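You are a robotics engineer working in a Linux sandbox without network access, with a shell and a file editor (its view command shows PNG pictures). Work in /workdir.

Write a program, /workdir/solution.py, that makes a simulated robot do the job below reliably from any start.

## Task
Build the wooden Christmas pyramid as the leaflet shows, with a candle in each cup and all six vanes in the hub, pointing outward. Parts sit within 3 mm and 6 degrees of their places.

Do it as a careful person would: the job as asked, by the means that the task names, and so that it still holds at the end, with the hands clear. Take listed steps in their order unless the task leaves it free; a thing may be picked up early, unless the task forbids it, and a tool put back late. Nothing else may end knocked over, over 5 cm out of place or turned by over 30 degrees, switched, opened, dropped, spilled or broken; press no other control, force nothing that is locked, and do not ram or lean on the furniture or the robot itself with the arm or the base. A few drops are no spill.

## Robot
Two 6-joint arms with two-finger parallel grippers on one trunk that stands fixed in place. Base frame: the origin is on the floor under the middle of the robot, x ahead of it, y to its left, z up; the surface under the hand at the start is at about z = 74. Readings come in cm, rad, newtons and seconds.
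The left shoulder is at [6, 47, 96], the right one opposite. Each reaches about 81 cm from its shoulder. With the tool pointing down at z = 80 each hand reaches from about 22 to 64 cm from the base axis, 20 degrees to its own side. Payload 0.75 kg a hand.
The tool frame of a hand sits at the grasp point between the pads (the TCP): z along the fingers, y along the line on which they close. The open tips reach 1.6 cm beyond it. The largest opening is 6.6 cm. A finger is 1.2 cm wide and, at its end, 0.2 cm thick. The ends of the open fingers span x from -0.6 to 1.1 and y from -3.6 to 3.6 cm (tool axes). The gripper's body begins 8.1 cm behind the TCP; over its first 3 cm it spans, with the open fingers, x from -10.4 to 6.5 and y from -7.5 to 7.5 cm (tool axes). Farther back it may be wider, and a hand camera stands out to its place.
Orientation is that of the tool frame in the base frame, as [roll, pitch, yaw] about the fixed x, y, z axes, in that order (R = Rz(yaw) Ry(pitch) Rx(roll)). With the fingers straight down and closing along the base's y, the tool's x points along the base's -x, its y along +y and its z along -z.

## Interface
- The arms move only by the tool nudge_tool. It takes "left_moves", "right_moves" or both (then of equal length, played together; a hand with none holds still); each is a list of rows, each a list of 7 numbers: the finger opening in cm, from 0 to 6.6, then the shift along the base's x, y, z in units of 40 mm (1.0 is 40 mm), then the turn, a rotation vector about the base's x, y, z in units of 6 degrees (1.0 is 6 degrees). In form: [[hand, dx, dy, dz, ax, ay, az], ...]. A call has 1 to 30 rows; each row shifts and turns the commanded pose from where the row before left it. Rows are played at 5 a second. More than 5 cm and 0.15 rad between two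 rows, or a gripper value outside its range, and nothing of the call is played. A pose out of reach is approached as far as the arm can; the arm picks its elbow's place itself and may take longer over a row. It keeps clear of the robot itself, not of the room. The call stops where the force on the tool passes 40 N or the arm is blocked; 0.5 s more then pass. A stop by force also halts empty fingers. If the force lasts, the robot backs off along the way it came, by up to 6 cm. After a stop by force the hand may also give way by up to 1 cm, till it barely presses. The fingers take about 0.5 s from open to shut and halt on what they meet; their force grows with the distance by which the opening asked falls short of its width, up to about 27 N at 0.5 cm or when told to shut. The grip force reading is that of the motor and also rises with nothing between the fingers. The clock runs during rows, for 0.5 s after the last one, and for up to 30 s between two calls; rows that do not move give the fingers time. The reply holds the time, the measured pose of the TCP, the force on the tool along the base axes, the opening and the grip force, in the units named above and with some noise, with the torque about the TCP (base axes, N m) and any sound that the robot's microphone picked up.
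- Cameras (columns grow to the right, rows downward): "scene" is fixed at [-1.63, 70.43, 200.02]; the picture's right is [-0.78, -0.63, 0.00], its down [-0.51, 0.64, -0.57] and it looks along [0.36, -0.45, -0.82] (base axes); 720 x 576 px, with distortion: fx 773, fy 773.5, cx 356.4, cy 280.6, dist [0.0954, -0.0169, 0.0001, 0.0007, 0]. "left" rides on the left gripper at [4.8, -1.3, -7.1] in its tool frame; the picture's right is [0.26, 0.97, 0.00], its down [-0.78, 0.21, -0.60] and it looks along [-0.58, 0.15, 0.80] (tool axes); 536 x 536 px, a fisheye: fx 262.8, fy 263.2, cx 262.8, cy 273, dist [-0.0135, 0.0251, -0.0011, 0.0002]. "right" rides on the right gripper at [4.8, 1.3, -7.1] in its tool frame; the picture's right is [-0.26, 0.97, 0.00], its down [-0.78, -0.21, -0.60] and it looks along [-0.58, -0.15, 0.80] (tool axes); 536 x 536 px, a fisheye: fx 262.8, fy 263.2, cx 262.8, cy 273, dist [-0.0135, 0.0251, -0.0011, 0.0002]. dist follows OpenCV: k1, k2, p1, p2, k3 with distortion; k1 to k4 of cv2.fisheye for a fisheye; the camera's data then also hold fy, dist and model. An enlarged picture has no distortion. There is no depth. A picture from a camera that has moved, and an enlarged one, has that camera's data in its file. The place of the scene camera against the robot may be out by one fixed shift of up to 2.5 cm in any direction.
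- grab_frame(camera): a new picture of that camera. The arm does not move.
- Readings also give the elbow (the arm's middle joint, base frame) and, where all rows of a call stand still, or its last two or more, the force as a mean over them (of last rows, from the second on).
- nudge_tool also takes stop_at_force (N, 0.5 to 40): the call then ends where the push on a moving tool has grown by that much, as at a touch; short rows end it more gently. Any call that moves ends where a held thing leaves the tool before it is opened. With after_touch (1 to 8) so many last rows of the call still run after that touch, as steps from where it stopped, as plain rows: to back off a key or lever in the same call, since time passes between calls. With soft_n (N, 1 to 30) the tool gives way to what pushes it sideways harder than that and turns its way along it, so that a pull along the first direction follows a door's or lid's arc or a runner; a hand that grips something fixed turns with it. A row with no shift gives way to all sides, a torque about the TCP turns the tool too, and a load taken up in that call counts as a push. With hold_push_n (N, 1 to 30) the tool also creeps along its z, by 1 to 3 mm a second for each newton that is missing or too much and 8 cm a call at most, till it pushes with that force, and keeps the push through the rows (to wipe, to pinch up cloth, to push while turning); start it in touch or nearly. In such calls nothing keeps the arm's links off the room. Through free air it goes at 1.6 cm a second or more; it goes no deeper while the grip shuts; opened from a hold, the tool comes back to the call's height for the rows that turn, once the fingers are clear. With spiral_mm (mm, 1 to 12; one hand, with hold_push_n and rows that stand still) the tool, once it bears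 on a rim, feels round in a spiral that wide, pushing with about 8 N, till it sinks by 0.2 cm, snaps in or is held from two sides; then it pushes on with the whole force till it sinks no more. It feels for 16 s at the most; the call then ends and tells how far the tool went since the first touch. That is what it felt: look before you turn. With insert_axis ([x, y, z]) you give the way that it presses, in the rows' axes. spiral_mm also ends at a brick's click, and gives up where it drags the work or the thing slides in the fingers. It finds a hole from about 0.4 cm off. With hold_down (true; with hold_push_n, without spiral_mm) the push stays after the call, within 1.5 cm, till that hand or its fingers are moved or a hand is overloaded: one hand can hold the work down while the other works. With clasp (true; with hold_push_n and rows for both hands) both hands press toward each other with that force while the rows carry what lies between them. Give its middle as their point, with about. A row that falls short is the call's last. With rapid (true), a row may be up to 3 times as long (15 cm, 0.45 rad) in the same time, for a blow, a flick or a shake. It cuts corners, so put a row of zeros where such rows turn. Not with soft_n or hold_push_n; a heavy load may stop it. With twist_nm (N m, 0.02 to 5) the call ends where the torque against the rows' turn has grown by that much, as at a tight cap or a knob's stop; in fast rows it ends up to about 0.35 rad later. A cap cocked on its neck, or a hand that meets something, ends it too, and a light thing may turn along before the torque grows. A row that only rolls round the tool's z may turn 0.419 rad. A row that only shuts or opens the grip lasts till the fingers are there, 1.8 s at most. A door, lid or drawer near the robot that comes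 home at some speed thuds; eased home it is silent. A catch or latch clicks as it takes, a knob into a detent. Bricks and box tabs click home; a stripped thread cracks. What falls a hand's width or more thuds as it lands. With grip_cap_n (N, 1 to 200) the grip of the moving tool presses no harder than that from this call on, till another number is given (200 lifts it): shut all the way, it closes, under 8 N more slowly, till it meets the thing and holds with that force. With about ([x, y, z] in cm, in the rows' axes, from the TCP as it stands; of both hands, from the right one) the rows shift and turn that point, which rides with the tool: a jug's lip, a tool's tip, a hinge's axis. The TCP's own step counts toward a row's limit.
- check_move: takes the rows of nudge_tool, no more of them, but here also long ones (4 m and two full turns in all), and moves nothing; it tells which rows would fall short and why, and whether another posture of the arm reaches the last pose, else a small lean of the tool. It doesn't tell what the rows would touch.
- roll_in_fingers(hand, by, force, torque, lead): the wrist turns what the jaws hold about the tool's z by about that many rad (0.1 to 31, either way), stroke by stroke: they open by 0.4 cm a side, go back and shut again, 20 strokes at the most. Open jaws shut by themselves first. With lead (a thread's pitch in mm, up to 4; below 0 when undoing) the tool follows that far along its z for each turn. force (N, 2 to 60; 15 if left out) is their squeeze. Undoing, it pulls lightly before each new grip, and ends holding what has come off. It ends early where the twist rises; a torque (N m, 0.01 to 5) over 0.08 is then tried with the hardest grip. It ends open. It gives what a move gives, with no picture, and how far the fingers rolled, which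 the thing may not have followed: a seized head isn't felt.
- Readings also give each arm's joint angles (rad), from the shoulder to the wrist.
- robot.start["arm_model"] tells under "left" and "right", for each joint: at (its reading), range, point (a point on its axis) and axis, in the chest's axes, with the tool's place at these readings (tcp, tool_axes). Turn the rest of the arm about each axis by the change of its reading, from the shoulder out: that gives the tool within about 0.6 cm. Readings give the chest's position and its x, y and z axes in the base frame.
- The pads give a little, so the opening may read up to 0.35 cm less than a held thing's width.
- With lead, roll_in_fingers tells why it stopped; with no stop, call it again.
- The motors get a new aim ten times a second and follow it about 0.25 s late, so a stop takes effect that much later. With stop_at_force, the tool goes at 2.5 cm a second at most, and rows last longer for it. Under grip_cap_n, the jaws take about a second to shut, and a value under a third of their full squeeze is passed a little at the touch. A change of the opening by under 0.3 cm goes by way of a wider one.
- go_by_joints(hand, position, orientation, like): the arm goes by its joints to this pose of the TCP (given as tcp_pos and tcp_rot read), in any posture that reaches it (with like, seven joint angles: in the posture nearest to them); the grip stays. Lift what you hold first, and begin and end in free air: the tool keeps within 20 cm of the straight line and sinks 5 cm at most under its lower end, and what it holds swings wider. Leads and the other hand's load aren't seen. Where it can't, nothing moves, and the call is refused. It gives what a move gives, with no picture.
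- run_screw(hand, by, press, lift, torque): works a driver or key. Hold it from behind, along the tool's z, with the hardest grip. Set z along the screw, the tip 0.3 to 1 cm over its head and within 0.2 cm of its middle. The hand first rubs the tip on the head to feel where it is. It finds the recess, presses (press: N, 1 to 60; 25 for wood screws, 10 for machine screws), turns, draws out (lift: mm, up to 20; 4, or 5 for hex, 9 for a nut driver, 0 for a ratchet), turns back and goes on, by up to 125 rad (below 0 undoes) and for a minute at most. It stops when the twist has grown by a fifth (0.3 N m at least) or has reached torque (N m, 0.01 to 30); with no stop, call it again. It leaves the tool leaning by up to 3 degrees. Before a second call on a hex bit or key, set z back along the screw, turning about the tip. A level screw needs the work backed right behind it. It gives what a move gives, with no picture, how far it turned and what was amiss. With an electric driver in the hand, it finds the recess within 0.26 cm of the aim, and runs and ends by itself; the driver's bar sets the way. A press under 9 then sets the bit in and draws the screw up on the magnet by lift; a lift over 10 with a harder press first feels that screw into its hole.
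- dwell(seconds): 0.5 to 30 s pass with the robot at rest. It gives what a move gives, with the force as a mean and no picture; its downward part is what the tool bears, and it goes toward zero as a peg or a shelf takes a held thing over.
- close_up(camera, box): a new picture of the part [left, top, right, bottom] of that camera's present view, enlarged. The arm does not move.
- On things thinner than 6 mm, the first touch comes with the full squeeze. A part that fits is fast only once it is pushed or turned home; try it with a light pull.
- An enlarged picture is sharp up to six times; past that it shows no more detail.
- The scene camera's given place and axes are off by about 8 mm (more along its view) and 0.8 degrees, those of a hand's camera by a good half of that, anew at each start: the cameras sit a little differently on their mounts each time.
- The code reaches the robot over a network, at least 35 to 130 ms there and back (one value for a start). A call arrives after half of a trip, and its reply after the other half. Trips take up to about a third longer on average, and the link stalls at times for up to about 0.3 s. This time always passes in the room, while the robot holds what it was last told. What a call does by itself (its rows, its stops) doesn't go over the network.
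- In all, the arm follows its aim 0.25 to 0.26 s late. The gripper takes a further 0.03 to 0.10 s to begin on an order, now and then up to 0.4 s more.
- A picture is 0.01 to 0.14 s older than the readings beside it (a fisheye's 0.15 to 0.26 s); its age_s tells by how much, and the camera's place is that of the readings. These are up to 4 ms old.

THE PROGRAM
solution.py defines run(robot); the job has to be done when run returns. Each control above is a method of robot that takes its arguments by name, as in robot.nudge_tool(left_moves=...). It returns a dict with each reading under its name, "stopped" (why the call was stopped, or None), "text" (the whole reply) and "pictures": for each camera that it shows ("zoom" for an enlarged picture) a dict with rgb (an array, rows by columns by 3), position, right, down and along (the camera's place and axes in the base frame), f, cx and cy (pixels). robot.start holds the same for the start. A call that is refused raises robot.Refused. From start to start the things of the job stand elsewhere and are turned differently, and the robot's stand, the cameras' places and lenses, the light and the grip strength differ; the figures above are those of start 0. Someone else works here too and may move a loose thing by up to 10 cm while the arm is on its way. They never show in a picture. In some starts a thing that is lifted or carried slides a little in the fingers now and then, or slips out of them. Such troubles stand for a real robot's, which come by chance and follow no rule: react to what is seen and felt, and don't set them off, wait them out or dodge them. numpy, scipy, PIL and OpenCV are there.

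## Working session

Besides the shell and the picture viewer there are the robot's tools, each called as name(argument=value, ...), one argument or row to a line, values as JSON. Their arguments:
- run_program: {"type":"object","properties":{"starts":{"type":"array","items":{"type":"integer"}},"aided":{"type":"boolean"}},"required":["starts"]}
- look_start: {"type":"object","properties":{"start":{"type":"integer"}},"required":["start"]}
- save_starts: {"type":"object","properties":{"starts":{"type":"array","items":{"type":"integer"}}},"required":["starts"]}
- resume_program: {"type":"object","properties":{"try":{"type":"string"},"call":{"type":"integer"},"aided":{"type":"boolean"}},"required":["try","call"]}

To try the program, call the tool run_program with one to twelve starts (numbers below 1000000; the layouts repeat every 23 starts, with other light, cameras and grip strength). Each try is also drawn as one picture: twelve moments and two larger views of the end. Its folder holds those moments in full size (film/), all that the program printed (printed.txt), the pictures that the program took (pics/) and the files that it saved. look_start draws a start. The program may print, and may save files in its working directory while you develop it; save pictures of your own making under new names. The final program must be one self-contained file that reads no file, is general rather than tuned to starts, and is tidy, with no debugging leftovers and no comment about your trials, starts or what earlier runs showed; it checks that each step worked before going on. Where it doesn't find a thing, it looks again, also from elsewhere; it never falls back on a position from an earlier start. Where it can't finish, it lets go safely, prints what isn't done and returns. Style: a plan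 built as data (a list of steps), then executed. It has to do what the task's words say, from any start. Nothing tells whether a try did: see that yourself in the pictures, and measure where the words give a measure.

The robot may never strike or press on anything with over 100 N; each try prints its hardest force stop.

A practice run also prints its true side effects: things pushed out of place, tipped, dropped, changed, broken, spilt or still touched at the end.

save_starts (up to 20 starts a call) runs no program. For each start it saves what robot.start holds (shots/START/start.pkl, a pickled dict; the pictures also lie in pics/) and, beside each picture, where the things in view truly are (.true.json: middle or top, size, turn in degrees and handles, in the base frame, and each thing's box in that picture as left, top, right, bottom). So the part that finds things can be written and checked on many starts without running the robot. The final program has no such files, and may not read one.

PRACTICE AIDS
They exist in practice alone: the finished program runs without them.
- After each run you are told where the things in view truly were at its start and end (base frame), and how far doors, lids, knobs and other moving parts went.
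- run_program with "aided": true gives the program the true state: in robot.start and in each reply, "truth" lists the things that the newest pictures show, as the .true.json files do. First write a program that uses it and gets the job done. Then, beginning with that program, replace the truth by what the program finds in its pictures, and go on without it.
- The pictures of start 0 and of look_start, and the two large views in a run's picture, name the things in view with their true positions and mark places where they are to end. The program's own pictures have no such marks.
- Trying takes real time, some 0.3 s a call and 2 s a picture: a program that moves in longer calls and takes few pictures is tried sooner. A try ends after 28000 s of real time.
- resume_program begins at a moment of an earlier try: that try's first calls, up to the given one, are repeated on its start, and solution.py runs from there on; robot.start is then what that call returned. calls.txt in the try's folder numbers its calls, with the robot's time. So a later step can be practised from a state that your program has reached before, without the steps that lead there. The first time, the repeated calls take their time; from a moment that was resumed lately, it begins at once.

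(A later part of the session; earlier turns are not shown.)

```bash
cd /workdir && cat src/70_search.py src/72_survey.py
```

```text
# ---------------------------------------------------------------- finding things

def on_table(shape, T, choice=None):
    """The resting pose nearest to T, of the first so many."""
    rest = min(shape.rests[:choice], key=lambda rest: abs(place(rest, shape.middle)[2] - place(T, shape.middle)[2])
               + 3 * (abs(rest[2, 2] - T[2, 2]) if shape.round else norm(rest[2, :3] - T[2, :3])))
    M = T[:3, :3] @ rest[:3, :3].T
    if shape.round and abs(rest[2, 2]) < 0.99:
        M = np.outer(T[:3, 2], rest[:3, 2])
    rest = pose(about_z(np.arctan2(M[1, 0] - M[0, 1], M[0, 0] + M[1, 1]))) @ rest
    return shifted(rest, (place(T, shape.middle) - place(rest, shape.middle)) * [1, 1, 0])


def lookalikes(shape, T):
    """Poses with much the same outline: the base may be turned by a quarter, a vane rolled about its length."""
    if shape is SHAPES["base"]:
        return [T, T @ pose(about_z(90 * DEG))]
    rolls = np.arange(4 if shape is SHAPES["vane"] else 1) * 90 * DEG
    return [T @ BLADE @ pose(turn(X * roll)) @ inverse(BLADE) for roll in rolls]


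class Search:
    """Looks in a set of views for things that the known ones do not explain."""

    CORNER, CELL, COUNTS = np.array([14, -84, TABLE]), 0.4, np.array([230, 420, 70])

    def __init__(self, views, known):
        self.views, self.known, self.grids = views, known, {}
        reds = [body for body in known if body[0].colour in (RED, DARK)]
        self.masks = [view.uncovered(known + view.robot) | view.uncovered(reds) & (view.materials[RED] > 128)
                      for view in views]
        self.floor = self.CORNER + np.stack(np.meshgrid(range(92), range(168), 0, indexing="ij"), -1)[:, :, 0]

    def votes(self, points, colour):
        """How many views show the colour at each point, and how many see the point at all."""
        return sum(np.array(view.votes(points, colour, mask), np.float32) for view, mask in zip(self.views, self.masks))

    def share(self, shape, T, colour):
        """How much of a body's place shows this colour."""
        yes, every = self.votes(place(T, shape.skin[:, :3] - 0.12 * shape.skin[:, 3:6]), colour)
        return yes.sum() / (every.sum() + 1)

    def nearness(self, points, limit):
        """Each point's distance from the known things, up to the limit."""
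        distances = np.full(len(points), limit)
        for shape, T in self.known:
            local = unplace(T, points)
            near = shape.beyond(local) < limit
            distances[near] = np.minimum(distances[near], shape.distances(local[near]))
        return distances

    def filled(self, points, colour):
        """From 0 to 1: how surely there is something of this colour at each point; below 0 inside known things."""
        if colour not in self.grids:
            self.grids[colour] = np.full(self.COUNTS.prod(), -128, np.int8)
        grid = self.grids[colour]
        cells = np.moveaxis(((points - self.CORNER) / self.CELL).astype(int), -1, 0)
        cells = np.ravel_multi_index(tuple(cells), self.COUNTS, mode="clip")
        new = np.unique(cells[grid[cells] == -128])
        centres = self.CORNER + (np.c_[np.unravel_index(new, self.COUNTS)] + 0.5) * self.CELL
        yes, every = self.votes(centres, colour)
        grid[new] = np.where(self.nearness(centres, 0.0) < -0.2, -30, 100 * (yes + 0.2) / (3 * every - 2 * yes + 0.7))
        return grid[cells] / 100 * (points[..., 2] > TABLE - 0.3)

    def table_outline(self):
        yes, every = self.votes(self.floor, BLUE)
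        blue = cv2.morphologyEx((yes > 0.5 * every).astype(np.uint8), cv2.MORPH_OPEN, np.ones((2, 2)))
        labels = cv2.connectedComponents(blue)[1]
        areas = np.bincount(labels.ravel(), blue.ravel())
        top = areas[labels] > 0.12 * areas.max()
        return ConvexHull(self.floor[top][:, :2]).equations

    def scores(self, shape, R, p):
        """For a stack of poses: how well the shape is filled and the air beside it empty."""
        skin = shape.skin[np.random.default_rng(0).permutation(len(shape.skin))]
        kinds = skin[:, 6] * 2 + (np.abs(skin[:, 5]) > 0.7)
        skin = np.vstack([skin[kinds == kind][:40] for kind in np.unique(kinds)])
        total = 0
        for colour in np.unique(skin[:, 6]).astype(int):
            points, normals = np.split(skin[skin[:, 6] == colour, :6], 2, axis=1)
            air = points + (0.7 + shape.radius / 25) * normals
            inner, outer = (np.swapaxes(R @ v.T, 1, 2) + p[:, None] for v in (points - 0.12 * normals, air))
            weights = (shape.distances(air) > 0.4) * (1.01 - (R[:, 2] @ normals.T) ** 2)
            total = total + self.filled(inner, colour).mean(1) - 2 * (inner[..., 2] < TABLE - 0.3).mean(1)
            total = total - 0.7 * (np.maximum(self.filled(outer, colour), 0) * weights).sum(1) / weights.sum(1)
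        return total

    def guesses(self, shape, seeds, tilt):
        """Poses that score well, best first, from random trials that lean by about tilt."""
        def jolt(count, size):
            return Rotation.from_rotvec(RANDOM.normal(0, 1, (count, 3)) * size).as_matrix()

        def distinct(R, middles, scores, count):
            order = np.argsort(-scores)
            keys, kept = np.c_[middles[:, :2] / 3, R[:, :, 2] if shape.round else R[:, :, 0]], []
            while len(order) and len(kept) < count:
                kept.append(order[0])
                order = order[norm(keys[order] - keys[order[0]], axis=1) > 1]
            return kept

        def judged(R, middles):
            return self.scores(shape, R, middles - R @ shape.middle) - 0.1 * tilt * (middles[:, 2] - level)

        count = int(np.clip(30 * len(seeds), 1500, 5000))
        rests = np.array(shape.rests)
        rests = rests[RANDOM.integers(len(rests), size=count)]
        R = jolt(count, [tilt, tilt, 0]) @ jolt(count, 9 * Z) @ rests[:, :3, :3]
        hits = shape.skin[RANDOM.integers(len(shape.skin), size=count), :3]
        middles = seeds[RANDOM.integers(len(seeds), size=count)] + (R @ (shape.middle - hits)[..., None])[..., 0]
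        middles[:, 2] = rests[:, 2, :3] @ shape.middle + rests[:, 2, 3] + RANDOM.uniform(0, 4 * tilt, count)
        level = middles[:, 2].mean()
        best = distinct(R, middles, judged(R, middles), 40)
        R, middles = R[best], middles[best]
        for size in np.geomspace(1, 0.15, 16 if tilt else 8):
            size = size * (np.arange(20 * len(R)) % 20 > 0)[:, None] * [1, 1, 1]
            R = jolt(len(size), size * [tilt / 2, tilt / 2, 0.3]) @ R.repeat(20, 0)
            middles = middles.repeat(20, 0) + RANDOM.normal(0, size * [1, 1, tilt] * (0.4 + shape.radius / 12))
            scores = judged(R, middles)
            best = scores.reshape(-1, 20).argmax(1) + np.arange(0, len(R), 20)
            R, middles, scores = R[best], middles[best], scores[best]
        best = distinct(R, middles, scores, 7)
        return [pose(R[k], middles[k] - R[k] @ shape.middle) for k in best if scores[k] > 0.1]

    def check(self, shape, T, tilt, nested=0.3):
        """Fit the edges in the best views; give a mark from 0 to 1 and the pose."""
        def worth(pair):
            view, mask = pair
            pixels = view.project(unplace(view.T, place(T, shape.cloud)))
            u, v = pixels[view.holds(pixels)].astype(int).T
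            return -mask[v, u].sum() / norm(view.T[:3, 3] - T[:3, 3])

        views = [view for view, _ in sorted(zip(self.views, self.masks), key=worth)[:4]]
        size = 0.3 + shape.radius / 40
        cov = spread([size, size, 0.05 + 0.7 * tilt], [0.008 + 0.3 * tilt] * 2 + [0.7 / shape.radius], T[:3, :3])
        about = adjoint(pose(p=shape.middle))
        found = fit(shape, T, about @ cov @ about.T, views, self.known)
        if found is None or found.seen < 0.25:
            return 0, T
        body, rest = [(shape, found.T)], on_table(shape, found.T)
        room = clearance(body, self.known, 1.5)
        overlap = -min(room + nested, headroom(body) + 0.3, 0)
        floating = ramp(room, 0.5, 1.5) * ramp((place(found.T, shape.middle) - place(rest, shape.middle))[2], 0.6, 1.2)
        bare = max(self.share(shape, found.T, BLUE) - 0.03, 0)
        return found.quality - 0.5 * overlap - 0.4 * floating - 2 * bare, found.T

    def find(self, shape, allowed, likely=()):
        """The best mark and pose for a thing of this shape over the allowed part of the table."""
        def best():
            return max(found, key=lambda pair: pair[0])

        found = [(0, None)]
        for T in likely:
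            for tilt in (0, 0.4) if self.share(shape, T, shape.colour) > 0.25 else ():
                mark, twin = self.check(shape, T, tilt, 3)
                found.append((mark - 0.25 * tilt, twin))
        spots = self.floor[allowed(self.floor)]
        spots = np.vstack([spots + 0.9 * Z, spots + [0.5, 0.5, 2.0], spots + [0.5, 0, 3.5]])
        seeds = spots[self.filled(spots, shape.colour) > 0.45]
        propped = seeds[self.nearness(seeds, 4.0) < 4]
        for enough, (tilt, origins) in product((0.7, 0.62, 0.55), ((0, seeds), (0.6, seeds), (0.6, propped))):
            tilt *= shape.portable
            for T in self.guesses(shape, origins, tilt) if len(origins) and best()[0] < enough else ():
                for twin in lookalikes(shape, T) if best()[0] < 0.7 else ():
                    mark, twin = self.check(shape, twin if tilt else on_table(shape, twin), tilt)
                    found.append((mark - 0.08 * tilt, twin))
        return best()


STATIONS = [(34, 14, 103, -15, 0), (46, 12, 105, -45, 15), (50, 30, 104, -25, 10),
            (50, 48, 104, -10, 5), (36, 54, 103, 15, -5), (33, 34, 102, -60, 0)]
FOUND, FARTHEST = 0.45, 80.0


def station(hand, x, y, z, yaw, lean):
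    R = about_z(-SIDE[hand] * yaw * DEG) @ about_y(np.pi - lean * DEG)
    return pose(R, [x, -SIDE[hand] * y, z])


def overview(arm, stray=0.0):
    """Wide views from above one arm's half of the table."""
    park(arm.partner)
    views = []
    for numbers in STATIONS:
        T = station(arm.hand, *(numbers + stray * RANDOM.uniform(-1, 1, 5) * [6, 7, 0, 40, 10]))
        if slack(joints_for(arm.hand, T)) > 0 and find_route(arm, T):
            travel(arm, T)
            views.append(arm.cell.picture(arm))
    return views


def revisit(cell, views, measure=lambda view: None):
    """Measure in earlier views, then place their cameras by all that is known."""
    for action in (measure, cell.situate):
        for view in views:
            cell.recall(view.readings)
            action(view)
    cell.recall(cell.reply)


def usual_places(cell, kind):
    """The free holes in the block in which parts of this kind come, and their free seats."""
    block, holes = HOMES.get(kind, (None, []))
    seats = [Seat(thing, hole, None) for thing in cell.all(block) for hole in holes]
    if any(thing.handled and thing.kind == kind for thing in cell.kit):
        seats += free_seats(cell, next(step for step in PLAN if step.part == kind))
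    return [seat for seat in seats if all(norm(seat.T[:3, 3] - thing.T[:3, 3]) > 1 for thing in cell.all(kind))]


def discover(cell, thing, views, near=None, least=FOUND):
    """Look for a thing in the views and, if it is there, note its place."""
    def allowed(points):
        nearby = near is None or norm((points - near)[..., :2], axis=-1) < 22
        return nearby & (cell.inland(points) > 1.5) & (thing.kind == "leaflet" or points[..., 0] < FARTHEST)

    seats, count = usual_places(cell, thing.kind), len(SLOTS) if thing.kind == "hub" else 2
    likely = [seat.T @ T for seat in seats for T in (SYMMETRIES["hub"][:4] if thing.kind == "hub" else [np.eye(4)])]
    mark, T = Search(views, cell.bodies()).find(thing.shape, allowed, likely)
    if mark > least:
        if any(other.parent is thing for other in cell.kit):
            T = min((T @ pose(about_z(2 * np.pi * k / count)) for k in range(count)), key=lambda T: apart(T, thing.T))
        thing.lay(T, 0.4)
        for seat in seats:
            if seat.holds(thing, 0.8, 15):
                thing.seat, at, doubt = (seat, T, 0.2) if seat.mouths else (None, seat.T, 0.05)
                thing.put(seat.host, at, [0.1, 0.1, doubt], 0.03, seat.T)
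        thing.found, thing.origin = True, thing.T
        revisit(cell, views, lambda view: cell.track(thing, view))


def take_stock(cell, views, near=None):
    """Strike off the things that have gone from their places, and look for all that are missing."""
    gone = []
    revisit(cell, views, lambda view: gone.extend(cell.scan(view)))
    for thing in gone:
        thing.found = gone.count(thing) < 2
    for thing in cell.kit:
        if not thing.found:
            discover(cell, thing, views, near)


def find_base(cell, views):
    """Find the base in a single view, bring all views into agreement on it, and let them decide where its posts are."""
    cell.table = Search(views, []).table_outline()
    base, best = cell.kit[0], (0, None)
    for view in sorted(views, key=lambda view: abs(view.T[1, 3]))[:6]:
        if best[0] < 0.65:
            found = Search([view], []).find(base.shape, lambda points: cell.inland(points) > 0)
            best = max(best, found, key=lambda pair: pair[0])
    mark, T = best
    for _ in range(2 if mark > FOUND else 0):
        if apart(T, base.T) > 5:
            base.lay(T, 2.0)
            base.found, base.origin = True, base.T
            views.sort(key=lambda view: norm(view.T[:3, 3] - base.middle))
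            revisit(cell, views, lambda view: cell.track(base, view))
            cell.table = Search(views, cell.bodies()).table_outline()
            T = max(lookalikes(*base.body), key=lambda twin: Search(views, []).check(base.shape, twin, 0)[0])
    return base.found


def survey(cell):
    """Learn where the cameras sit, how the readings err and where everything lies."""
    views = []
    for arm in cell.arms.values():
        arm.glide(shifted(arm.T, Z * max(0.5, 103 - arm.T[2, 3])), 2)
    for stray in (0, 1, 1):
        fresh = []
        for arm in cell.arms.values():
            own = overview(arm, stray)
            for shape, T in finger_bodies(np.eye(4), WIDE):
                finger = Frame(cell.belief, arm, T, spread(0.03, 0.004))
                revisit(cell, own, lambda view: cell.measure(finger, shape, view, []))
            fresh += own
        views = fresh + views[:6]
        if cell.things or find_base(cell, views):
            take_stock(cell, views)
        if all(thing.found for thing in cell.kit if thing.shape.portable or thing.kind == "base"):
            break
```

```bash
cd /workdir && cat src/10_geometry.py src/20_shape.py src/60_cell.py
```

```text
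# ---------------------------------------------------------------- geometry (cm, rad)

X, Y, Z = np.eye(3)
DEG = np.pi / 180
TABLE = 74.0
RANDOM = np.random.default_rng(0)


def unit(v):
    v = np.asarray(v, float)
    return v / (np.sqrt((v * v).sum(-1, keepdims=True)) + 1e-12)


def turn(vector):
    return cv2.Rodrigues(np.asarray(vector, float))[0]


def turn_vector(R):
    return Rotation.from_matrix(R).as_rotvec()


def turn_onto(a, b):
    """The smallest rotation that takes the direction a to the direction b."""
    axis = np.cross(a, b)
    if norm(axis) < 1e-9:
        return np.eye(3) if a @ b > 0 else turn(np.pi * unit(np.cross(a, [0.3, 0.8, 0.5])))
    return turn(unit(axis) * np.arctan2(norm(axis), a @ b))


def angle(a, b):
    return float(np.arccos(np.clip(unit(a) @ unit(b), -1, 1)))


def pose(R=None, p=(0, 0, 0)):
    T = np.eye(4)
    if R is not None:
        T[:3, :3] = R
    T[:3, 3] = p
    return T


def inverse(T):
    return pose(T[:3, :3].T, -T[:3, 3] @ T[:3, :3])


def shifted(T, shift):
    return pose(T[:3, :3], T[:3, 3] + shift)


def place(T, points):
    return np.asarray(points, float) @ T[:3, :3].T + T[:3, 3]


def unplace(T, points):
    return (np.asarray(points, float) - T[:3, 3]) @ T[:3, :3]


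def twist(v):
    return pose(turn(v[3:]), v[:3])


def is_turned(T):
    return T.trace() < 3.99


def gap(A, B):
    """Shift and rotation vector from pose A to pose B, in the outer axes."""
    return B[:3, 3] - A[:3, 3], turn_vector(B[:3, :3] @ A[:3, :3].T)


def blend(A, B, share):
    shift, spin = gap(A, B)
    return pose(turn(spin * share) @ A[:3, :3], A[:3, 3] + shift * share)


def ring(count, phase=0.0):
    a = (np.arange(count) + phase) * 2 * np.pi / count
    return np.c_[np.cos(a), np.sin(a), 0 * a]


def shares(length, spacing, least=1):
    count = max(least, int(round(length / spacing)))
    return (np.arange(count) + 0.5) / count


def ramp(value, low, high):
    return np.clip((value - low) / (high - low), 0, 1)


# ---------------------------------------------------------------- shapes

PALE, DARK, RED, GREEN, BRASS, BLACK, PAPER, BLUE, HOLE = range(9)


class Shape:
    """A rigid body as edges to look for, surface points and convex solids."""

    def __init__(self):
        self.edges, self.limbs, self.skin, self.hulls = [], [], [], []
        self.portable, self.rocking, self.play = False, 0.002, np.full(3, 0.0003)

    def edge(self, points, along, first, second, colour, bevel=0.0):
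        """Edge points between two faces, given by their normals."""
        ones = np.ones((len(points), 1))
        self.edges.append(np.hstack([points, ones * along, ones * first, ones * second, ones * colour, ones * bevel]))

    def line(self, a, b, first, second, colour, bevel=0.0):
        length = norm(b - a)
        points = a + shares(length, 0.2 + length / 25, 2)[:, None] * (b - a)
        self.edge(points, unit(b - a), first, second, colour, bevel)

    def cover(self, points, normals, colour):
        ones = np.ones((len(points), 1))
        self.skin.append(np.hstack([points, ones * normals, ones * colour]))

    def turned(self, profile, colour, at=(0, 0, 0)):
        """A lathe part; the profile lists (radius, height) from the foot up."""
        path = np.array([(0, profile[0][1]), *profile, (0, profile[-1][1])], float)
        steps = np.diff(path, axis=0)
        normals = unit(steps[:, ::-1] * [1, -1])
        run = []
        for i, (r, z) in enumerate(profile):
            a, b = normals[i], normals[i + 1]
            bend = np.arctan2(a[0] * b[1] - a[1] * b[0], a @ b)
            if abs(bend) > 0.6:
                out = ring(int(16 + 7 * r))
                self.edge(at + r * out + z * Z, np.cross(Z, out), a[0] * out + a[1] * Z, b[0] * out + b[1] * Z, colour)
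            run.append(at + r * ring(24 if r > 3 else 10) + z * Z)
            if bend < -0.01 or i == len(profile) - 1:
                if np.ptp(np.vstack(run)[:, 2]) > 0.05:
                    self.hulls.append(np.vstack(run))
                run = run[-1:]
        for start, step, n in zip(path, steps, normals):
            if abs(n[0]) > 0.5 and norm(step) > 0.25:
                for r, z in start + shares(norm(step), 0.25 + norm(step) / 25)[:, None] * step:
                    self.limbs.append([[*(at + z * Z), r, *n, colour]])
            for r, z in start + shares(norm(step), 0.7 + norm(step) / 15)[:, None] * step:
                out = ring(int(5 + 4 * r), z)
                self.cover(at + r * out + z * Z, n[0] * out + n[1] * Z, colour)
        return self

    def prism(self, outline, low, high, colour, T=np.eye(4), bevel=0.0):
        """A convex outline, listed anticlockwise, drawn up from low to high."""
        flat = np.array(outline, float)
        foot, top = (place(T, np.c_[flat, np.full(len(flat), z)]) for z in (low, high))
        up = T[:3, 2]
        sides = unit(np.cross(np.roll(foot, -1, 0) - foot, up))
        for i, side in enumerate(sides):
            j = (i + 1) % len(flat)
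            self.line(foot[i], foot[j], side, -up, colour, bevel)
            self.line(top[i], top[j], side, up, colour, bevel)
            self.line(foot[i], top[i], sides[i - 1], side, colour, bevel)
            for s in shares(high - low, 0.7):
                spread = shares(norm(foot[j] - foot[i]), 0.9)[:, None] * (foot[j] - foot[i])
                self.cover(foot[i] + spread + s * (high - low) * up, side, colour)
        size = np.ptp(flat, axis=0)
        grid = np.meshgrid(*(flat[:, k].min() + size[k] * shares(size[k], 0.45 + size[k] / 30) for k in (0, 1)))
        face = place(T, np.c_[grid[0].ravel(), grid[1].ravel(), np.full(grid[0].size, low)])
        face = face[(face @ sides.T < (foot * sides).sum(1)).all(1)]
        self.cover(face, -up, colour)
        self.cover(face + (high - low) * up, up, colour)
        self.hulls.append(np.vstack([foot, top]))
        return self

    def box(self, low, high, colour, bevel=0.0):
        outline = [(low[0], low[1]), (high[0], low[1]), (high[0], high[1]), (low[0], high[1])]
        return self.prism(outline, low[2], high[2], colour, bevel=bevel)

    def bore(self, at, radius, facing=Z):
        out = ring(16)
        self.edge(at + radius * out, np.cross(Z, out), facing, -out, HOLE)
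        return self

    def slot(self, T, length, width):
        corners = place(T, np.array([(-1, -1, 0), (1, -1, 0), (1, 1, 0), (-1, 1, 0)]) * [length / 2, width / 2, 0])
        for a, b in zip(corners, np.roll(corners, -1, 0)):
            self.line(a, b, Z, unit(np.cross(Z, b - a)), HOLE)
        return self

    def done(self):
        self.edges, self.skin = np.vstack(self.edges), np.vstack(self.skin)
        self.limbs = np.vstack(self.limbs) if self.limbs else np.zeros((0, 7))
        self.round = len(self.limbs) > 0
        self.solids = [np.unique(ConvexHull(h).equations.round(4) + 0.0, axis=0) for h in self.hulls]
        self.planes, self.splits = np.vstack(self.solids), np.cumsum([len(s) for s in self.solids])[:-1]
        self.colour, self.plain = int(self.skin[0, 6]), np.ptp(self.skin[:, 6]) == 0
        self.middles = np.array([(h.min(0) + h.max(0)) / 2 for h in self.hulls])
        self.radii = np.array([norm(h - m, axis=1).max() for h, m in zip(self.hulls, self.middles)])
        self.corners = np.vstack(self.hulls)
        self.low, self.high = self.corners.min(0), self.corners.max(0)
        self.middle = (self.low + self.high) / 2
        self.radius = norm(self.corners - self.middle, axis=1).max()
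        cloud = np.vstack([self.corners, self.edges[:, :3], self.skin[:, :3]])
        self.cloud = cloud[np.unique(np.round(cloud / (0.3 + self.radius / 22)), axis=0, return_index=True)[1]]
        return self

    @cached_property
    def rests(self):
        """The poses in which the body can lie on the table, upright first."""
        if not self.portable:
            return [pose(p=TABLE * Z)]
        weights = [ConvexHull(h).volume for h in self.hulls]
        centre = np.average([h.mean(0) for h in self.hulls], axis=0, weights=weights)
        faces = ConvexHull(self.corners).equations
        found = {}
        for *down, offset in faces[np.argsort(faces[:, 2])]:
            height = -offset - centre @ down
            if (faces[:, :3] @ (centre + height * np.array(down)) + faces[:, 3]).max() < 1e-6:
                found.setdefault(round(height, 1), pose(turn_onto(np.array(down), -Z), (TABLE - offset) * Z))
        return [T for k, (height, T) in enumerate(found.items()) if k == 0 or height < min(found) + 2.5]

    def hides(self, eye, points, margin):
        """Which points lie behind or inside the body, seen from the eye."""
        hidden = np.zeros(len(points), bool)
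        rays = points - eye
        to = self.middles - eye
        near = (to * to).sum(1) - (unit(rays) @ to.T) ** 2 < (self.radii + max(margin, 0)) ** 2
        for k in np.flatnonzero(near.any(0)):
            pick = np.flatnonzero(near[:, k] & ~hidden)
            planes = self.solids[k]
            rate = rays[pick] @ planes[:, :3].T + 1e-12
            cut = (margin - planes[:, :3] @ eye - planes[:, 3]) / rate
            enter = np.where(rate < 0, cut, 0).max(1, initial=0)
            hidden[pick] = enter < np.where(rate > 0, cut, 1).min(1, initial=1)
        return hidden

    def beyond(self, points):
        """How far each point lies outside the bounding box."""
        return np.maximum(points - self.high, self.low - points).max(-1)

    def distances(self, points):
        """A lower bound of each point's distance from the body; below zero inside."""
        heights = self.planes[:, :3] @ points.T + self.planes[:, 3:]
        return np.min([part.max(0) for part in np.split(heights, self.splits)], axis=0)

    def distance(self, points, limit):
        points = points[self.beyond(points) < limit]
        return min(limit, self.distances(points).min()) if len(points) else limit

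    def outline(self, eye):
        """Edge points that face the eye: place, direction, outward side, colour, whether on the silhouette."""
        P, along, first, second = (self.edges[:, k:k + 3] for k in (0, 3, 6, 9))
        colour, bevel = self.edges[:, 12], self.edges[:, 13:]
        view = unit(eye - P)
        a, b = (first * view).sum(1), (second * view).sum(1)
        hole = colour == HOLE
        side = unit(np.cross(view, along))
        side *= np.sign((side * np.where(hole[:, None], second, first + second)).sum(1, keepdims=True) + 1e-9)
        rim = (np.minimum(a, b) < 0) & ~hole
        keep = np.where(hole, a > 0.15, (np.maximum(a, b) > 0) & (rim | (np.minimum(a, b) > 0.2)))
        keep &= np.abs((along * view).sum(1)) < 0.97
        core = (first + second) / (1 + (first * second).sum(1, keepdims=True))
        P = P + bevel * (np.where(rim[:, None], side, unit(core)) - core)
        centre, r, nr, nz = self.limbs[:, :3], *self.limbs[:, 3:6].T
        to = eye - centre
        cosine = (nr * r - nz * to[:, 2]) / (nr * np.hypot(to[:, 0], to[:, 1]) + 1e-9)
        found = [(P[keep], along[keep], side[keep], colour[keep], rim[keep])]
        keep = np.abs(cosine) < 0.9
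        for way in (-1, 1):
            a = np.arctan2(to[:, 1], to[:, 0]) + way * np.arccos(np.clip(cosine, -1, 1))
            out = np.c_[np.cos(a), np.sin(a), 0 * a]
            limb = (centre + r[:, None] * out, nr[:, None] * Z - nz[:, None] * out,
                    nr[:, None] * out + nz[:, None] * Z, self.limbs[:, 6], keep)
            found.append([v[keep] for v in limb])
        return [np.concatenate(v) for v in zip(*found)]


# ---------------------------------------------------------------- the robot with what it knows of the table

GOOD_FIT = 0.42


class Cell:
    def __init__(self, robot):
        self.robot, self.reply = robot, robot.start
        self.belief, self.table = Belief(), None
        self.kit = [Thing(self.belief, kind) for kind in KIT]
        self.arms = {hand: Arm(self, hand) for hand in SIDE}

    def call(self, name, **arguments):
        reply = getattr(self.robot, name)(**arguments)
        if "left_tcp_pos" in reply:
            self.reply = reply
            self.recall(reply)
        return reply

    def recall(self, reply):
        for arm in self.arms.values():
            arm.read(reply)

    @property
    def things(self):
        """The things whose places are known."""
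        return [thing for thing in self.kit if all(under.found for under in thing.stack)]

    def all(self, kind):
        return [thing for thing in self.things if thing.kind == kind]

    def bodies(self, without=()):
        return [thing.body for thing in self.things if thing not in without]

    def inland(self, points):
        """How far points lie inside the table's edge."""
        return -(points[..., :2] @ self.table[:, :2].T + self.table[:, 2]).max(-1)

    def picture(self, arm, points=None):
        """The wide view of a hand's camera, or a close-up that takes in the points."""
        self.call("dwell", seconds=0.5)
        if points is None:
            view = View(self.call("grab_frame", camera=arm.hand)["pictures"][arm.hand])
        else:
            pixels = arm.lens.project(unplace(arm.camera.T, points))
            low, high = np.clip([pixels.min(0), pixels.max(0)], 50, arm.lens.size - 50)
            half = np.clip((high - low).max() / 2 + 12, 45, 190)
            middle = np.clip((low + high) / 2, 40 + half, arm.lens.size - 40 - half)
            box = [int(v) for v in (*(middle - half), *(middle + half))]
            view = View(self.call("close_up", camera=arm.hand, box=box)["pictures"]["zoom"])
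        view.arm, view.readings = arm, {key: value for key, value in self.reply.items() if key != "pictures"}
        self.situate(view)
        return view

    def situate(self, view):
        """Give the view its camera's place and the parts of the robot that may show in it."""
        arm = view.arm
        view.T, view.robot = arm.camera.T, finger_bodies(arm.T, arm.width) + arm.partner.bodies

    def measure(self, node, shape, view, blockers, jolts=()):
        """Fit a shape that rides on the node and, if it fits well, correct the estimate.

        Jolts are nodes with the covariance of a sudden shift, which is believed only if it fits clearly better.
        """
        self.situate(view)
        rates = self.belief.rates(node, view.arm.camera)
        ray = unplace(node.T, view.T[:3, 3]) - shape.middle
        before = rates @ self.belief.cov @ rates.T + spread(0.008 + 0.0004 * norm(ray), 0.015 / shape.radius)
        before[:3, :3] += np.outer(ray, ray) * 0.003 ** 2
        found = fit(shape, node.T, before, [view], blockers)
        if found and found.quality < 0.72 and found.seen > 0.25 and jolts:
            wider = before + sum(rates[:, link.slots] @ cov @ rates[:, link.slots].T for link, cov in jolts)
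            other = fit(shape, node.T, wider, [view], blockers)
            if other and other.quality > max(found.quality + 0.1, 0.55) and other.seen > 0.25:
                for link, cov in jolts:
                    self.belief.fade(link.slots, 1, cov)
                found, before = other, wider
        if found and found.quality > GOOD_FIT and found.seen > 0.12:
            self.belief.correct(rates, before, found.cov, found.change)
        return found

    def track(self, thing, view, jolt=0.0):
        """How well the view shows the thing near its place, from 0 to 1; None if it can't tell."""
        jolts = [(under, jolt ** 2 * under.upset()) for under in thing.stack if jolt]
        found = self.measure(thing, thing.shape, view, self.bodies([thing]), jolts)
        return found.quality if found and found.seen > (0.12 if found.quality > GOOD_FIT else 0.3) else None

    def scan(self, view):
        """Track everything in a wide view; give the things in whose places it shows the bare table."""
        gone, mask = [], view.uncovered(view.robot)
        for thing in self.things:
            mark, skin = self.track(thing, view), thing.shape.skin
            if mark is not None and mark < GOOD_FIT and not thing.grip and not thing.seat:
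                blue, seen = view.votes(place(thing.T, skin[:, :3] - 0.12 * skin[:, 3:6]), BLUE, mask)
                if blue.sum() > 0.3 * seen.sum() + 5:
                    gone.append(thing)
        return gone
```

```bash
cd /workdir && cat src/76_transfer.py src/80_skills.py
```

```text
# ---------------------------------------------------------------- from where a part is to its seat

Leg = namedtuple("Leg", "action arm grip tool target")
LIFT = 3.5
ON_TABLE, IN_AIR = ([26, -45, TABLE], [58, 45, TABLE]), ([28, -22, 83], [50, 22, 100])


def free_spots(cell, thing, low, high, margin, count):
    """Random points in a box, if possible with that margin to the other things and to the table's edge."""
    spots = RANDOM.uniform(low, high, (20 * count, 3))
    room = np.min([shape.beyond(unplace(T, spots)) for shape, T in cell.bodies([thing])] + [cell.inland(spots)], axis=0)
    return spots[np.argsort(-np.minimum(room, margin), kind="stable")[:count]]


class Transfer:
    """The cheapest chain of grips that takes a part to a seat, by way of the table or the other hand."""

    def __init__(self, cell, thing, seats):
        self.cell, self.thing, self.seats, self.found = cell, thing, seats, {}
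        self.holds = [(arm, grip) for arm in cell.arms.values() for grip in GRIPS[thing.kind]]
        if thing.grip:
            self.holds.append((thing.parent, thing.grip._replace(T=inverse(thing.local))))
        fellows = cell.all("vane") if thing.kind == "vane" else [thing]
        self.spaces = {(arm, seating): Space(arm, fellows if seating else [thing], False)
                       for arm in cell.arms.values() for seating in (False, True)}
        self.turns, self.skewed = SYMMETRIES[thing.kind], np.array([is_turned(grip.skew) for _, grip in self.holds])
        self.own = np.array([grip.cost + sum(1.5 for hand, T in thing.failures if hand is arm and apart(T, grip.T) < 7)
                             for arm, grip in self.holds])
        self.places = {"pick": [thing.T], "seat": [seat.T for seat in seats]}
        self.lifts = {"pick": LIFT, "lay": LIFT, "pass": 0, "seat": seats[0].mouths[0] + 1}
        self.options = {action: self.strains(action, places) for action, places in self.places.items()}
        self.options["seat"] += [[1.5 * bool(seat.spin) + 0.5 * abs(seat.spin)] for seat in seats]
        self.costs = {"pick": self.options["pick"].min((1, 2)) + self.own,
                      "seat": self.options["seat"].min((1, 2)) + [grip.seating for _, grip in self.holds]}
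        if thing.parent or apart(thing.T, on_table(thing.shape, thing.T, 1)) > 3:
            self.costs["pick"][self.skewed] = np.inf
        if thing.grip:
            self.costs["pick"] = np.r_[np.full(len(self.holds) - 1, np.inf), 0]
            self.costs["seat"][-1] += self.own[-1] - thing.grip.cost
            self.found["pick", (len(self.holds) - 1,)], self.own[-1] = None, np.inf

    def tools(self, action, grip, places):
        """The tool's pose for each place and symmetry of the part."""
        extra = {"pick": grip.skew, "lay": grip.slant}.get(action, np.eye(4))
        tools = np.array(places)[:, None] @ (self.turns @ grip.T @ extra)
        if action == "lay":
            tools[..., 2, 3] -= headroom([(self.thing.shape, tools[0, 0] @ inverse(grip.T))])
        return tools

    def strains(self, action, places):
        """For each hold, place and symmetry: the worst strain at the grip, behind it and above it."""
        rows, lift = [], self.lifts[action]
        for arm, grip in self.holds:
            tools = self.tools(action, grip, places)
            poses = [tools, tools @ pose(p=-STANDOFF * Z)] + ([pose(p=lift * Z) @ tools] if lift else [])
            rows.append(strain(arm.hand, np.array(poses)).max(0))
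        return np.array(rows, np.float32)

    def add_stopovers(self):
        """Free places on the table and in the air where the grip can be changed."""
        cell, thing, shape = self.cell, self.thing, self.thing.shape
        few, rest = len(self.turns) > 2, shape.rests[0]
        radius = norm((place(rest, shape.corners) - place(rest, shape.middle))[:, :2], axis=1).max()
        rest = shifted(rest, -place(rest, shape.middle) * [1, 1, 0])
        self.places["lay"] = [pose(about_z(RANDOM.uniform(0, 2 * np.pi)), spot * [1, 1, 0]) @ rest for spot in
                              free_spots(cell, thing, *ON_TABLE, radius + 2.5, 70 if few else 200)]
        self.places["pass"] = [pose(Rotation.from_quat(RANDOM.normal(size=4)).as_matrix(), spot) @ pose(p=-shape.middle)
                               for spot in free_spots(cell, thing, *IN_AIR, radius + 3, 60 if few else 700)]
        self.options.update({action: self.strains(action, self.places[action]) for action in ("lay", "pass")})
        self.options["again"] = self.strains("pick", self.places["lay"])
        stands = thing.kind != "spindle"
        for action, then, price in (("lay", "again", 2.0 if stands else np.inf), ("pass", "pass", 2.5)):
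            giving, taking = self.options[action].min(2), self.options[then].min(2)
            self.costs[action] = np.array([(row + taking).min(1) for row in giving]) + self.own + price
        hands = np.array([arm.hand for arm, _ in self.holds])
        points = np.array([place(grip.T, [PINCH, -9 * Z]) for _, grip in self.holds])
        roomy = np.any([(norm(place(T, points) - points[:, None], axis=3) > [2.1, 10]).all(2) for T in self.turns], 0)
        self.costs["pass"][(hands == hands[:, None]) | ~roomy | self.skewed] = np.inf

    def squeeze(self, action, arm, grip, tool):
        """The cost of coming near other things while gripping or letting go there."""
        path, room = [(backed(tool, d), grip.gape) for d in (0, 1.5, STANDOFF)], 1.0 if self.lifts[action] else 3.0
        wanted = room
        for T, opening in path + [(shifted(tool, z * Z), grip.width) for z in np.arange(self.lifts[action], 1, -2.5)]:
            room = self.spaces[arm, action == "seat"].room(T, opening, limit=room)
            if room < 0.08 + (wanted - 1) / 2:
                return np.inf
        return 2 * (1 - room / wanted) ** 2

    def best(self, action, hold, places, strains):
        """The cheapest of a hold's options at these places, as cost and leg."""
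        (arm, grip), best = self.holds[hold], (np.inf, None)
        tools = self.tools(action, grip, places)
        for m, s in zip(*np.unravel_index(np.argsort(strains, axis=None), strains.shape)):
            if strains[m, s] < best[0] - 0.1:
                cost = strains[m, s] + self.squeeze(action, arm, grip, tools[m, s])
                if cost < best[0]:
                    best = cost, Leg(action, arm, grip, tools[m, s], self.seats[m] if action == "seat" else None)
        return best

    def examine(self, action, holds):
        """Check one link of a chain for collisions; give what that adds to its cost, and its leg."""
        first, places = self.options[action][holds[0]], self.places[action]
        if len(holds) == 1:
            cost, leg = self.best(action, holds[0], places, first)
            return cost - first.min(), leg
        second, (other, grip) = self.options["again" if action == "lay" else action][holds[1]], self.holds[holds[1]]
        both, best, then = first.min(1) + second.min(1), (np.inf, None), "pick" if action == "lay" else action
        for m in np.argsort(both)[:12]:
            if both[m] < best[0] - 1:
                cost, leg = self.best(action, holds[0], places[m:m + 1], first[m:m + 1])
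                strains = second[m] + cost
                for s in np.flatnonzero(np.isfinite(strains)) if action == "pass" else ():
                    taker = arm_bodies(other.hand, places[m] @ self.turns[s] @ grip.T, grip.gape)
                    room = clearance(arm_bodies(leg.arm.hand, leg.tool, leg.grip.gape), taker, 2.5)
                    strains[s] += 2.5 - room if room > 1.0 else np.inf
                    if room < 0 and len(self.turns) == 1:
                        return np.inf, None
                cost, taking = self.best(then, holds[1], places[m:m + 1], strains[None])
                if cost < best[0]:
                    best = cost, leg._replace(target=taking)
        return best[0] - both.min(), best[1]

    def seating(self):
        """The easiest grip at the seat, as cost and leg."""
        best, costs = (np.inf, None), self.costs["seat"]
        for k in np.argsort(costs):
            if costs[k] < best[0] - 0.1:
                extra, leg = self.examine("seat", (k,))
                best = min(best, (costs[k] + extra, leg), key=lambda option: option[0])
        return best

    def cheapest(self):
        """The cost and the links of the cheapest chain with two stopovers at the most."""
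        totals, chains = self.costs["pick"], [[("pick", (k,))] for k in range(len(self.holds))]
        actions, best = [action for action in ("lay", "pass") if action in self.costs], (np.inf, [])
        for _ in range(3 if actions else 1):
            k = int((totals + self.costs["seat"]).argmin())
            best = min(best, (totals[k] + self.costs["seat"][k], chains[k] + [("seat", (k,))]), key=lambda v: v[0])
            if actions:
                onward = np.vstack([totals[:, None] + self.costs[action] for action in actions])
                ways, origins = np.divmod(onward.argmin(0), len(totals))
                totals = onward.min(0)
                chains = [chains[i] + [(actions[w], (int(i), k))] for k, (w, i) in enumerate(zip(ways, origins))]
        return best

    def solve(self):
        """The legs of the best chain that is free of collisions; none if there is no such chain."""
        for _ in range(600):
            cost, chain = self.cheapest()
            link = next((link for link in chain[-1:] + chain if link not in self.found), None)
            if cost > 3.5 and "lay" not in self.costs:
                self.add_stopovers()
            elif link:
                extra, self.found[link] = self.examine(*link)
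                self.costs[link[0]][link[1]] += extra
            else:
                return [self.found[link] for link in chain if self.found[link]]
        return []


# ---------------------------------------------------------------- handling parts

EMPTY = 0.05


def approach(arm, goal, thing):
    """Come down to a pose near a thing, with a look on the way whether it is still there."""
    space, load = Space(arm), arm.cargo

    def awkwardness(above):
        way = [blend(goal, above, share) for share in (0.3, 0.6, 1)]
        return strain(arm.hand, np.array(way)).max() / 3 - sum(space.room(T, arm.opening, load, 3.0) for T in way)

    if apart(arm.T, goal) > 12:
        travel(arm, min((shifted(goal, 9 * unit(Z - back * goal[:3, 2])) for back in (0.6, 0, 2, 9)), key=awkwardness))
        expected = thing.T
        sight([arm], [thing], jolt=2.0)
        if apart(expected, thing.T) > 3:
            raise Setback(f"the {thing.kind} has moved")
        glance(arm)
    travel(arm, goal)


def close_on(arm, grip, thing, hold, skewed=False):
    """Close the jaws on a thing; hold is the tool's pose in the thing's axes."""
    arm.opening = grip.gape
    thing.failures.append((arm, grip.T))
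    approach(arm, backed(thing.T @ hold), thing)
    sight([arm], [thing])
    if norm(arm.miss(backed(thing.T @ hold))) > 1.5 or apart(arm.T, backed(thing.T @ hold)) > 9:
        raise Setback(f"the {thing.kind} has moved")
    arm.glide(backed(thing.T @ hold, 2.2))
    sight([arm], [thing])
    arm.glide(thing.T @ hold, 0.5, False)
    arm.settle(thing.T @ hold, 0.1)
    thing.handled = thing.shape.portable
    for opening, rise in ((1.35, 0), (0.95, 0.2), (0.55, 0.4), (0.15, 0.5)) if skewed else ():
        arm.opening = grip.width + opening
        with suppress(Setback):
            arm.glide(shifted(thing.T @ hold, rise * (thing.kind == "vane") * Z), free=False)
    arm.jaws(0)
    if arm.width < EMPTY or not skewed and abs(arm.width + 0.13 - grip.width) > 0.4:
        let_go(arm, grip.gape)
        sight([arm], [thing], jolt=2.0)
        raise Setback(f"the jaws missed the {thing.kind}")
    thing.failures.pop()


def grasp(leg, thing, hold):
    arm, grip = leg.arm, leg.grip
    skewed = leg.action == "pick" and is_turned(grip.skew)
    close_on(arm, grip, thing, hold, skewed)
    thing.put(arm, arm.T @ inverse(grip.T if skewed else hold), np.array([0.15, 0.06, 0.15]) * (1 + 2 * skewed),
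              np.array([0.02, 0.04, 0.02]) * (1 + 3 * skewed), arm.T @ pose(p=PINCH))
    thing.grip, thing.seat = grip, None


def let_go(arm, gape):
    """Ease off, open the jaws and draw back."""
    arm.follow([arm.T], False)
    arm.jaws(arm.width + 0.5)
    arm.opening = max(arm.opening, gape)
    arm.glide(backed(arm.T), 0.7)


def lift_clear(arm, least):
    """Raise the held part until it is free of whatever it was in or on."""
    thing = arm.held
    for height in np.arange(least, SPINDLE_LENGTH, 0.5):
        body = [(thing.shape, shifted(thing.T, height * Z))]
        if min(clearance(body, arm.cell.bodies([thing]), 1.0), headroom(body)) > 0.6:
            if height:
                arm.glide(shifted(arm.T, height * Z), 0.5)
            return


def pick(leg, thing):
    park(leg.arm.partner)
    grasp(leg, thing, inverse(thing.T) @ leg.tool)
    lift_clear(leg.arm, LIFT)
    sight([leg.arm], [thing])


def hand_over(leg, thing):
    hold = inverse(leg.tool @ thing.local) @ leg.target.tool
    park(leg.arm.partner)
    travel(leg.arm, leg.tool)
    sight([leg.arm], [thing])
    grasp(leg.target, thing, hold)
    let_go(leg.arm, leg.grip.gape)
    sight([leg.arm, leg.target.arm], [thing])


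def lower(arm, tool_at, height, to, step):
    """Go down in steps, each of which is also the most that the hand presses; tell whether it got there."""
    stalls = 0
    while height() > to and stalls < 2:
        before = height()
        aim = max(before - step, to - 0.35)
        arm.glide(tool_at(aim), 0.15 + step / 8, False)
        stalls = stalls + 1 if before - height() < 0.22 * (before - aim) else 0
    return height() <= to


def set_down(leg, thing):
    arm = leg.arm
    park(arm.partner)
    travel(arm, shifted(leg.tool, LIFT * Z))
    glance(arm)
    arm.cell.track(thing, arm.cell.picture(arm, place(thing.T, thing.shape.corners)), 1.0)
    lowest = headroom([(thing.shape, leg.tool @ thing.local), *finger_bodies(leg.tool, arm.width)])
    down = shifted(leg.tool, -lowest * Z)
    arm.glide(shifted(down, 1.0 * Z), 0.6)
    lower(arm, lambda h: shifted(down, h * Z), lambda: -arm.miss(down)[2], -0.5, 0.35)
    thing.grip = None
    thing.lay(on_table(thing.shape, thing.T, 1), 0.8 if is_turned(leg.grip.slant) else 0.2)
    let_go(arm, leg.grip.gape)
    sight([arm], [thing], jolt=2.0)


def put_aside(arm):
    """Lay the held part on a free spot, as nearly upright as the arm allows."""
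    thing, space, options = arm.held, Space(arm, partner=False), []
    for spot in free_spots(arm.cell, thing, *ON_TABLE, 5.0, 600):
        lean = turn(RANDOM.normal(0, RANDOM.choice([0, 0.3, 1.5]), 3))
        T = pose(lean @ about_z(RANDOM.uniform(-np.pi, np.pi))) @ thing.shape.rests[0]
        T = shifted(T, (spot - place(T, thing.shape.middle)) * [1, 1, 0] - headroom([(thing.shape, T)]) * Z)
        tool = T @ inverse(thing.local)
        cost = strain(arm.hand, np.array([tool, backed(tool), shifted(tool, LIFT * Z)])).max()
        if cost < np.inf:
            room = clearance([(thing.shape, T)], space.obstacles, space.room(tool, thing.grip.gape, limit=1.0))
            options.append((cost + 5 * norm(turn_vector(lean)) - 8 * room, tool))
    if not options:
        raise Setback(f"no place to lay the {thing.kind} down")
    set_down(Leg("lay", arm, thing.grip, min(options, key=lambda option: option[0])[1], None), thing)


class Insertion:
    """Takes a held part into its seat, watched by the other hand."""

    def __init__(self, leg, thing):
        self.arm, self.seat, self.thing = leg.arm, leg.target, thing
        self.home = inverse(self.seat.host.T) @ leg.tool @ thing.local
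        self.tip = thing.shape.low[2] * Z
        self.guides = self.arm.cell.all("spindle") if thing.kind in ("fir", "crossbar", "hub") else []
        self.eyes, self.probe = [self.arm], np.zeros(3)

    def part_at(self, height):
        """The part's pose so high above its seat; at the spindle's top it follows the spindle's lean."""
        T = self.seat.host.T @ self.home @ pose(p=height * Z + self.probe)
        for spindle in self.guides:
            off = unplace(T, place(spindle.T, SPINDLE_LENGTH * Z)) * [1, 1, 0] + self.probe
            T = T @ pose(p=off * ramp(self.seat.mouths[0] - height, 3.0, 1.0))
        return T

    def tool_at(self, height):
        return self.part_at(height) @ inverse(self.thing.local)

    def height(self):
        return unplace(self.seat.T, place(self.thing.T, self.tip))[2] - self.tip[2]

    def offset(self):
        """How far the part's tip lies beside its way in."""
        return norm(place(self.part_at(self.height()), self.tip) - place(self.thing.T, self.tip))

    def around(self, height, radius):
        return place(self.part_at(height), self.tip + radius * ring(8))

    def post_watch(self):
        """Bring the other hand's camera to where it sees the last mouth from a new side."""
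        arm, mouths = self.arm, self.seat.mouths
        way = [self.tool_at(height) for height in np.arange(0, mouths[0] + 2, 4)] + [backed(self.tool_at(0))]
        if go_and_watch(arm.partner, self.around(mouths[-1] + 0.3, 1.2),
                        others=[eye.camera.T[:3, 3] for eye in self.eyes],
                        keep_off=[body for T in way for body in arm_bodies(arm.hand, T, WIDE)]):
            self.eyes = [arm, arm.partner]

    def look(self, mouth):
        points = np.vstack([place(self.thing.T, self.thing.shape.corners), self.around(mouth - 2, 3)])
        if self.seat.host.shape.portable:
            points = np.vstack([points, place(self.seat.host.T, self.seat.host.shape.corners)])
        points = points[norm(points - place(self.part_at(mouth), self.tip), axis=1) < 9.5]
        sight(self.eyes, [self.seat.host, self.thing, *self.guides], points)
        if self.offset() > 2.5 or slack(joints_for(self.arm.hand, self.tool_at(mouth))) < -0.05:
            raise Setback(f"the {self.thing.kind} is far from its way in")

    def line_up(self, mouth, above):
        """Hover over the mouth, then sink towards it in shrinking steps, in which no joint has to turn back."""
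        for _ in range(3):
            self.arm.settle(self.tool_at(mouth + above), 0.2)
            self.look(mouth)
            if self.offset() < 0.4 and above < 1.5:
                break
            above = 1.0
        for _ in range(9):
            above = self.height() - mouth
            if above < 0.14 or above < 0.4 and self.offset() < 0.05:
                break
            self.arm.glide(self.tool_at(mouth + 0.6 * above))

    def enter(self, mouth):
        for attempt in range(7):
            if attempt:
                self.arm.glide(shifted(self.arm.T, (mouth + 1.2 - self.height()) * Z), 0.5)
            if attempt in (2, 5):
                self.post_watch()
            self.probe = 0.1 * ring(4)[attempt % 4] * (attempt > 2)
            self.line_up(mouth, 1.0 if attempt else 2.0)
            if lower(self.arm, self.tool_at, self.height, mouth - 0.6, 0.35 + 0.04 * attempt):
                return
        raise Setback(f"the {self.thing.kind} does not go in")

    def run(self):
        self.thing.failures.append((self.arm, self.thing.grip.T))
        park(self.arm.partner)
        approach(self.arm, self.tool_at(self.seat.mouths[0] + 2), self.seat.host)
        self.post_watch()
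        for mouth in self.seat.mouths:
            lower(self.arm, self.tool_at, self.height, mouth + 2.4, 4)
            self.enter(mouth)
        self.finish()

    def finish(self):
        """Push the part down until it stops, let go and check."""
        arm, thing, host = self.arm, self.thing, self.seat.host
        lower(arm, self.tool_at, self.height, 1.2, 4)
        lower(arm, self.tool_at, self.height, -1.5, 0.45)
        if abs(self.height()) > 0.3:
            self.look(min(self.seat.mouths[-1], 3))
            lower(arm, self.tool_at, self.height, -1.5, 0.45)
        if self.height() > max(1.0, self.seat.mouths[-1] / 7) or self.offset() > 0.8:
            raise Setback(f"the {thing.kind} sticks on its way in")
        gape, thing.grip, thing.seat = thing.grip.gape, None, self.seat
        thing.put(host, host.T @ self.home, [0.04, 0.04, 0.3], 2.5 * thing.shape.play, thing.T)
        let_go(arm, gape)
        sight(self.eyes, [thing, host], place(thing.T, thing.shape.corners))
        confirm_seat(arm.cell, thing)


def press_home(cell, thing):
    """Take hold of a part that stands proud and push it down; pulling it out could lift its host."""
    thing.nudges += 1
    _, leg = Transfer(cell, thing, [thing.seat]).seating()
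    if leg and not leg.arm.held:
        park(leg.arm.partner)
        grasp(leg, thing, inverse(thing.T) @ shifted(leg.tool, gap(thing.seat.T, thing.T)[0]))
        Insertion(leg, thing).finish()


ACTIONS = {"pick": pick, "pass": hand_over, "lay": set_down, "seat": lambda leg, thing: Insertion(leg, thing).run()}
```

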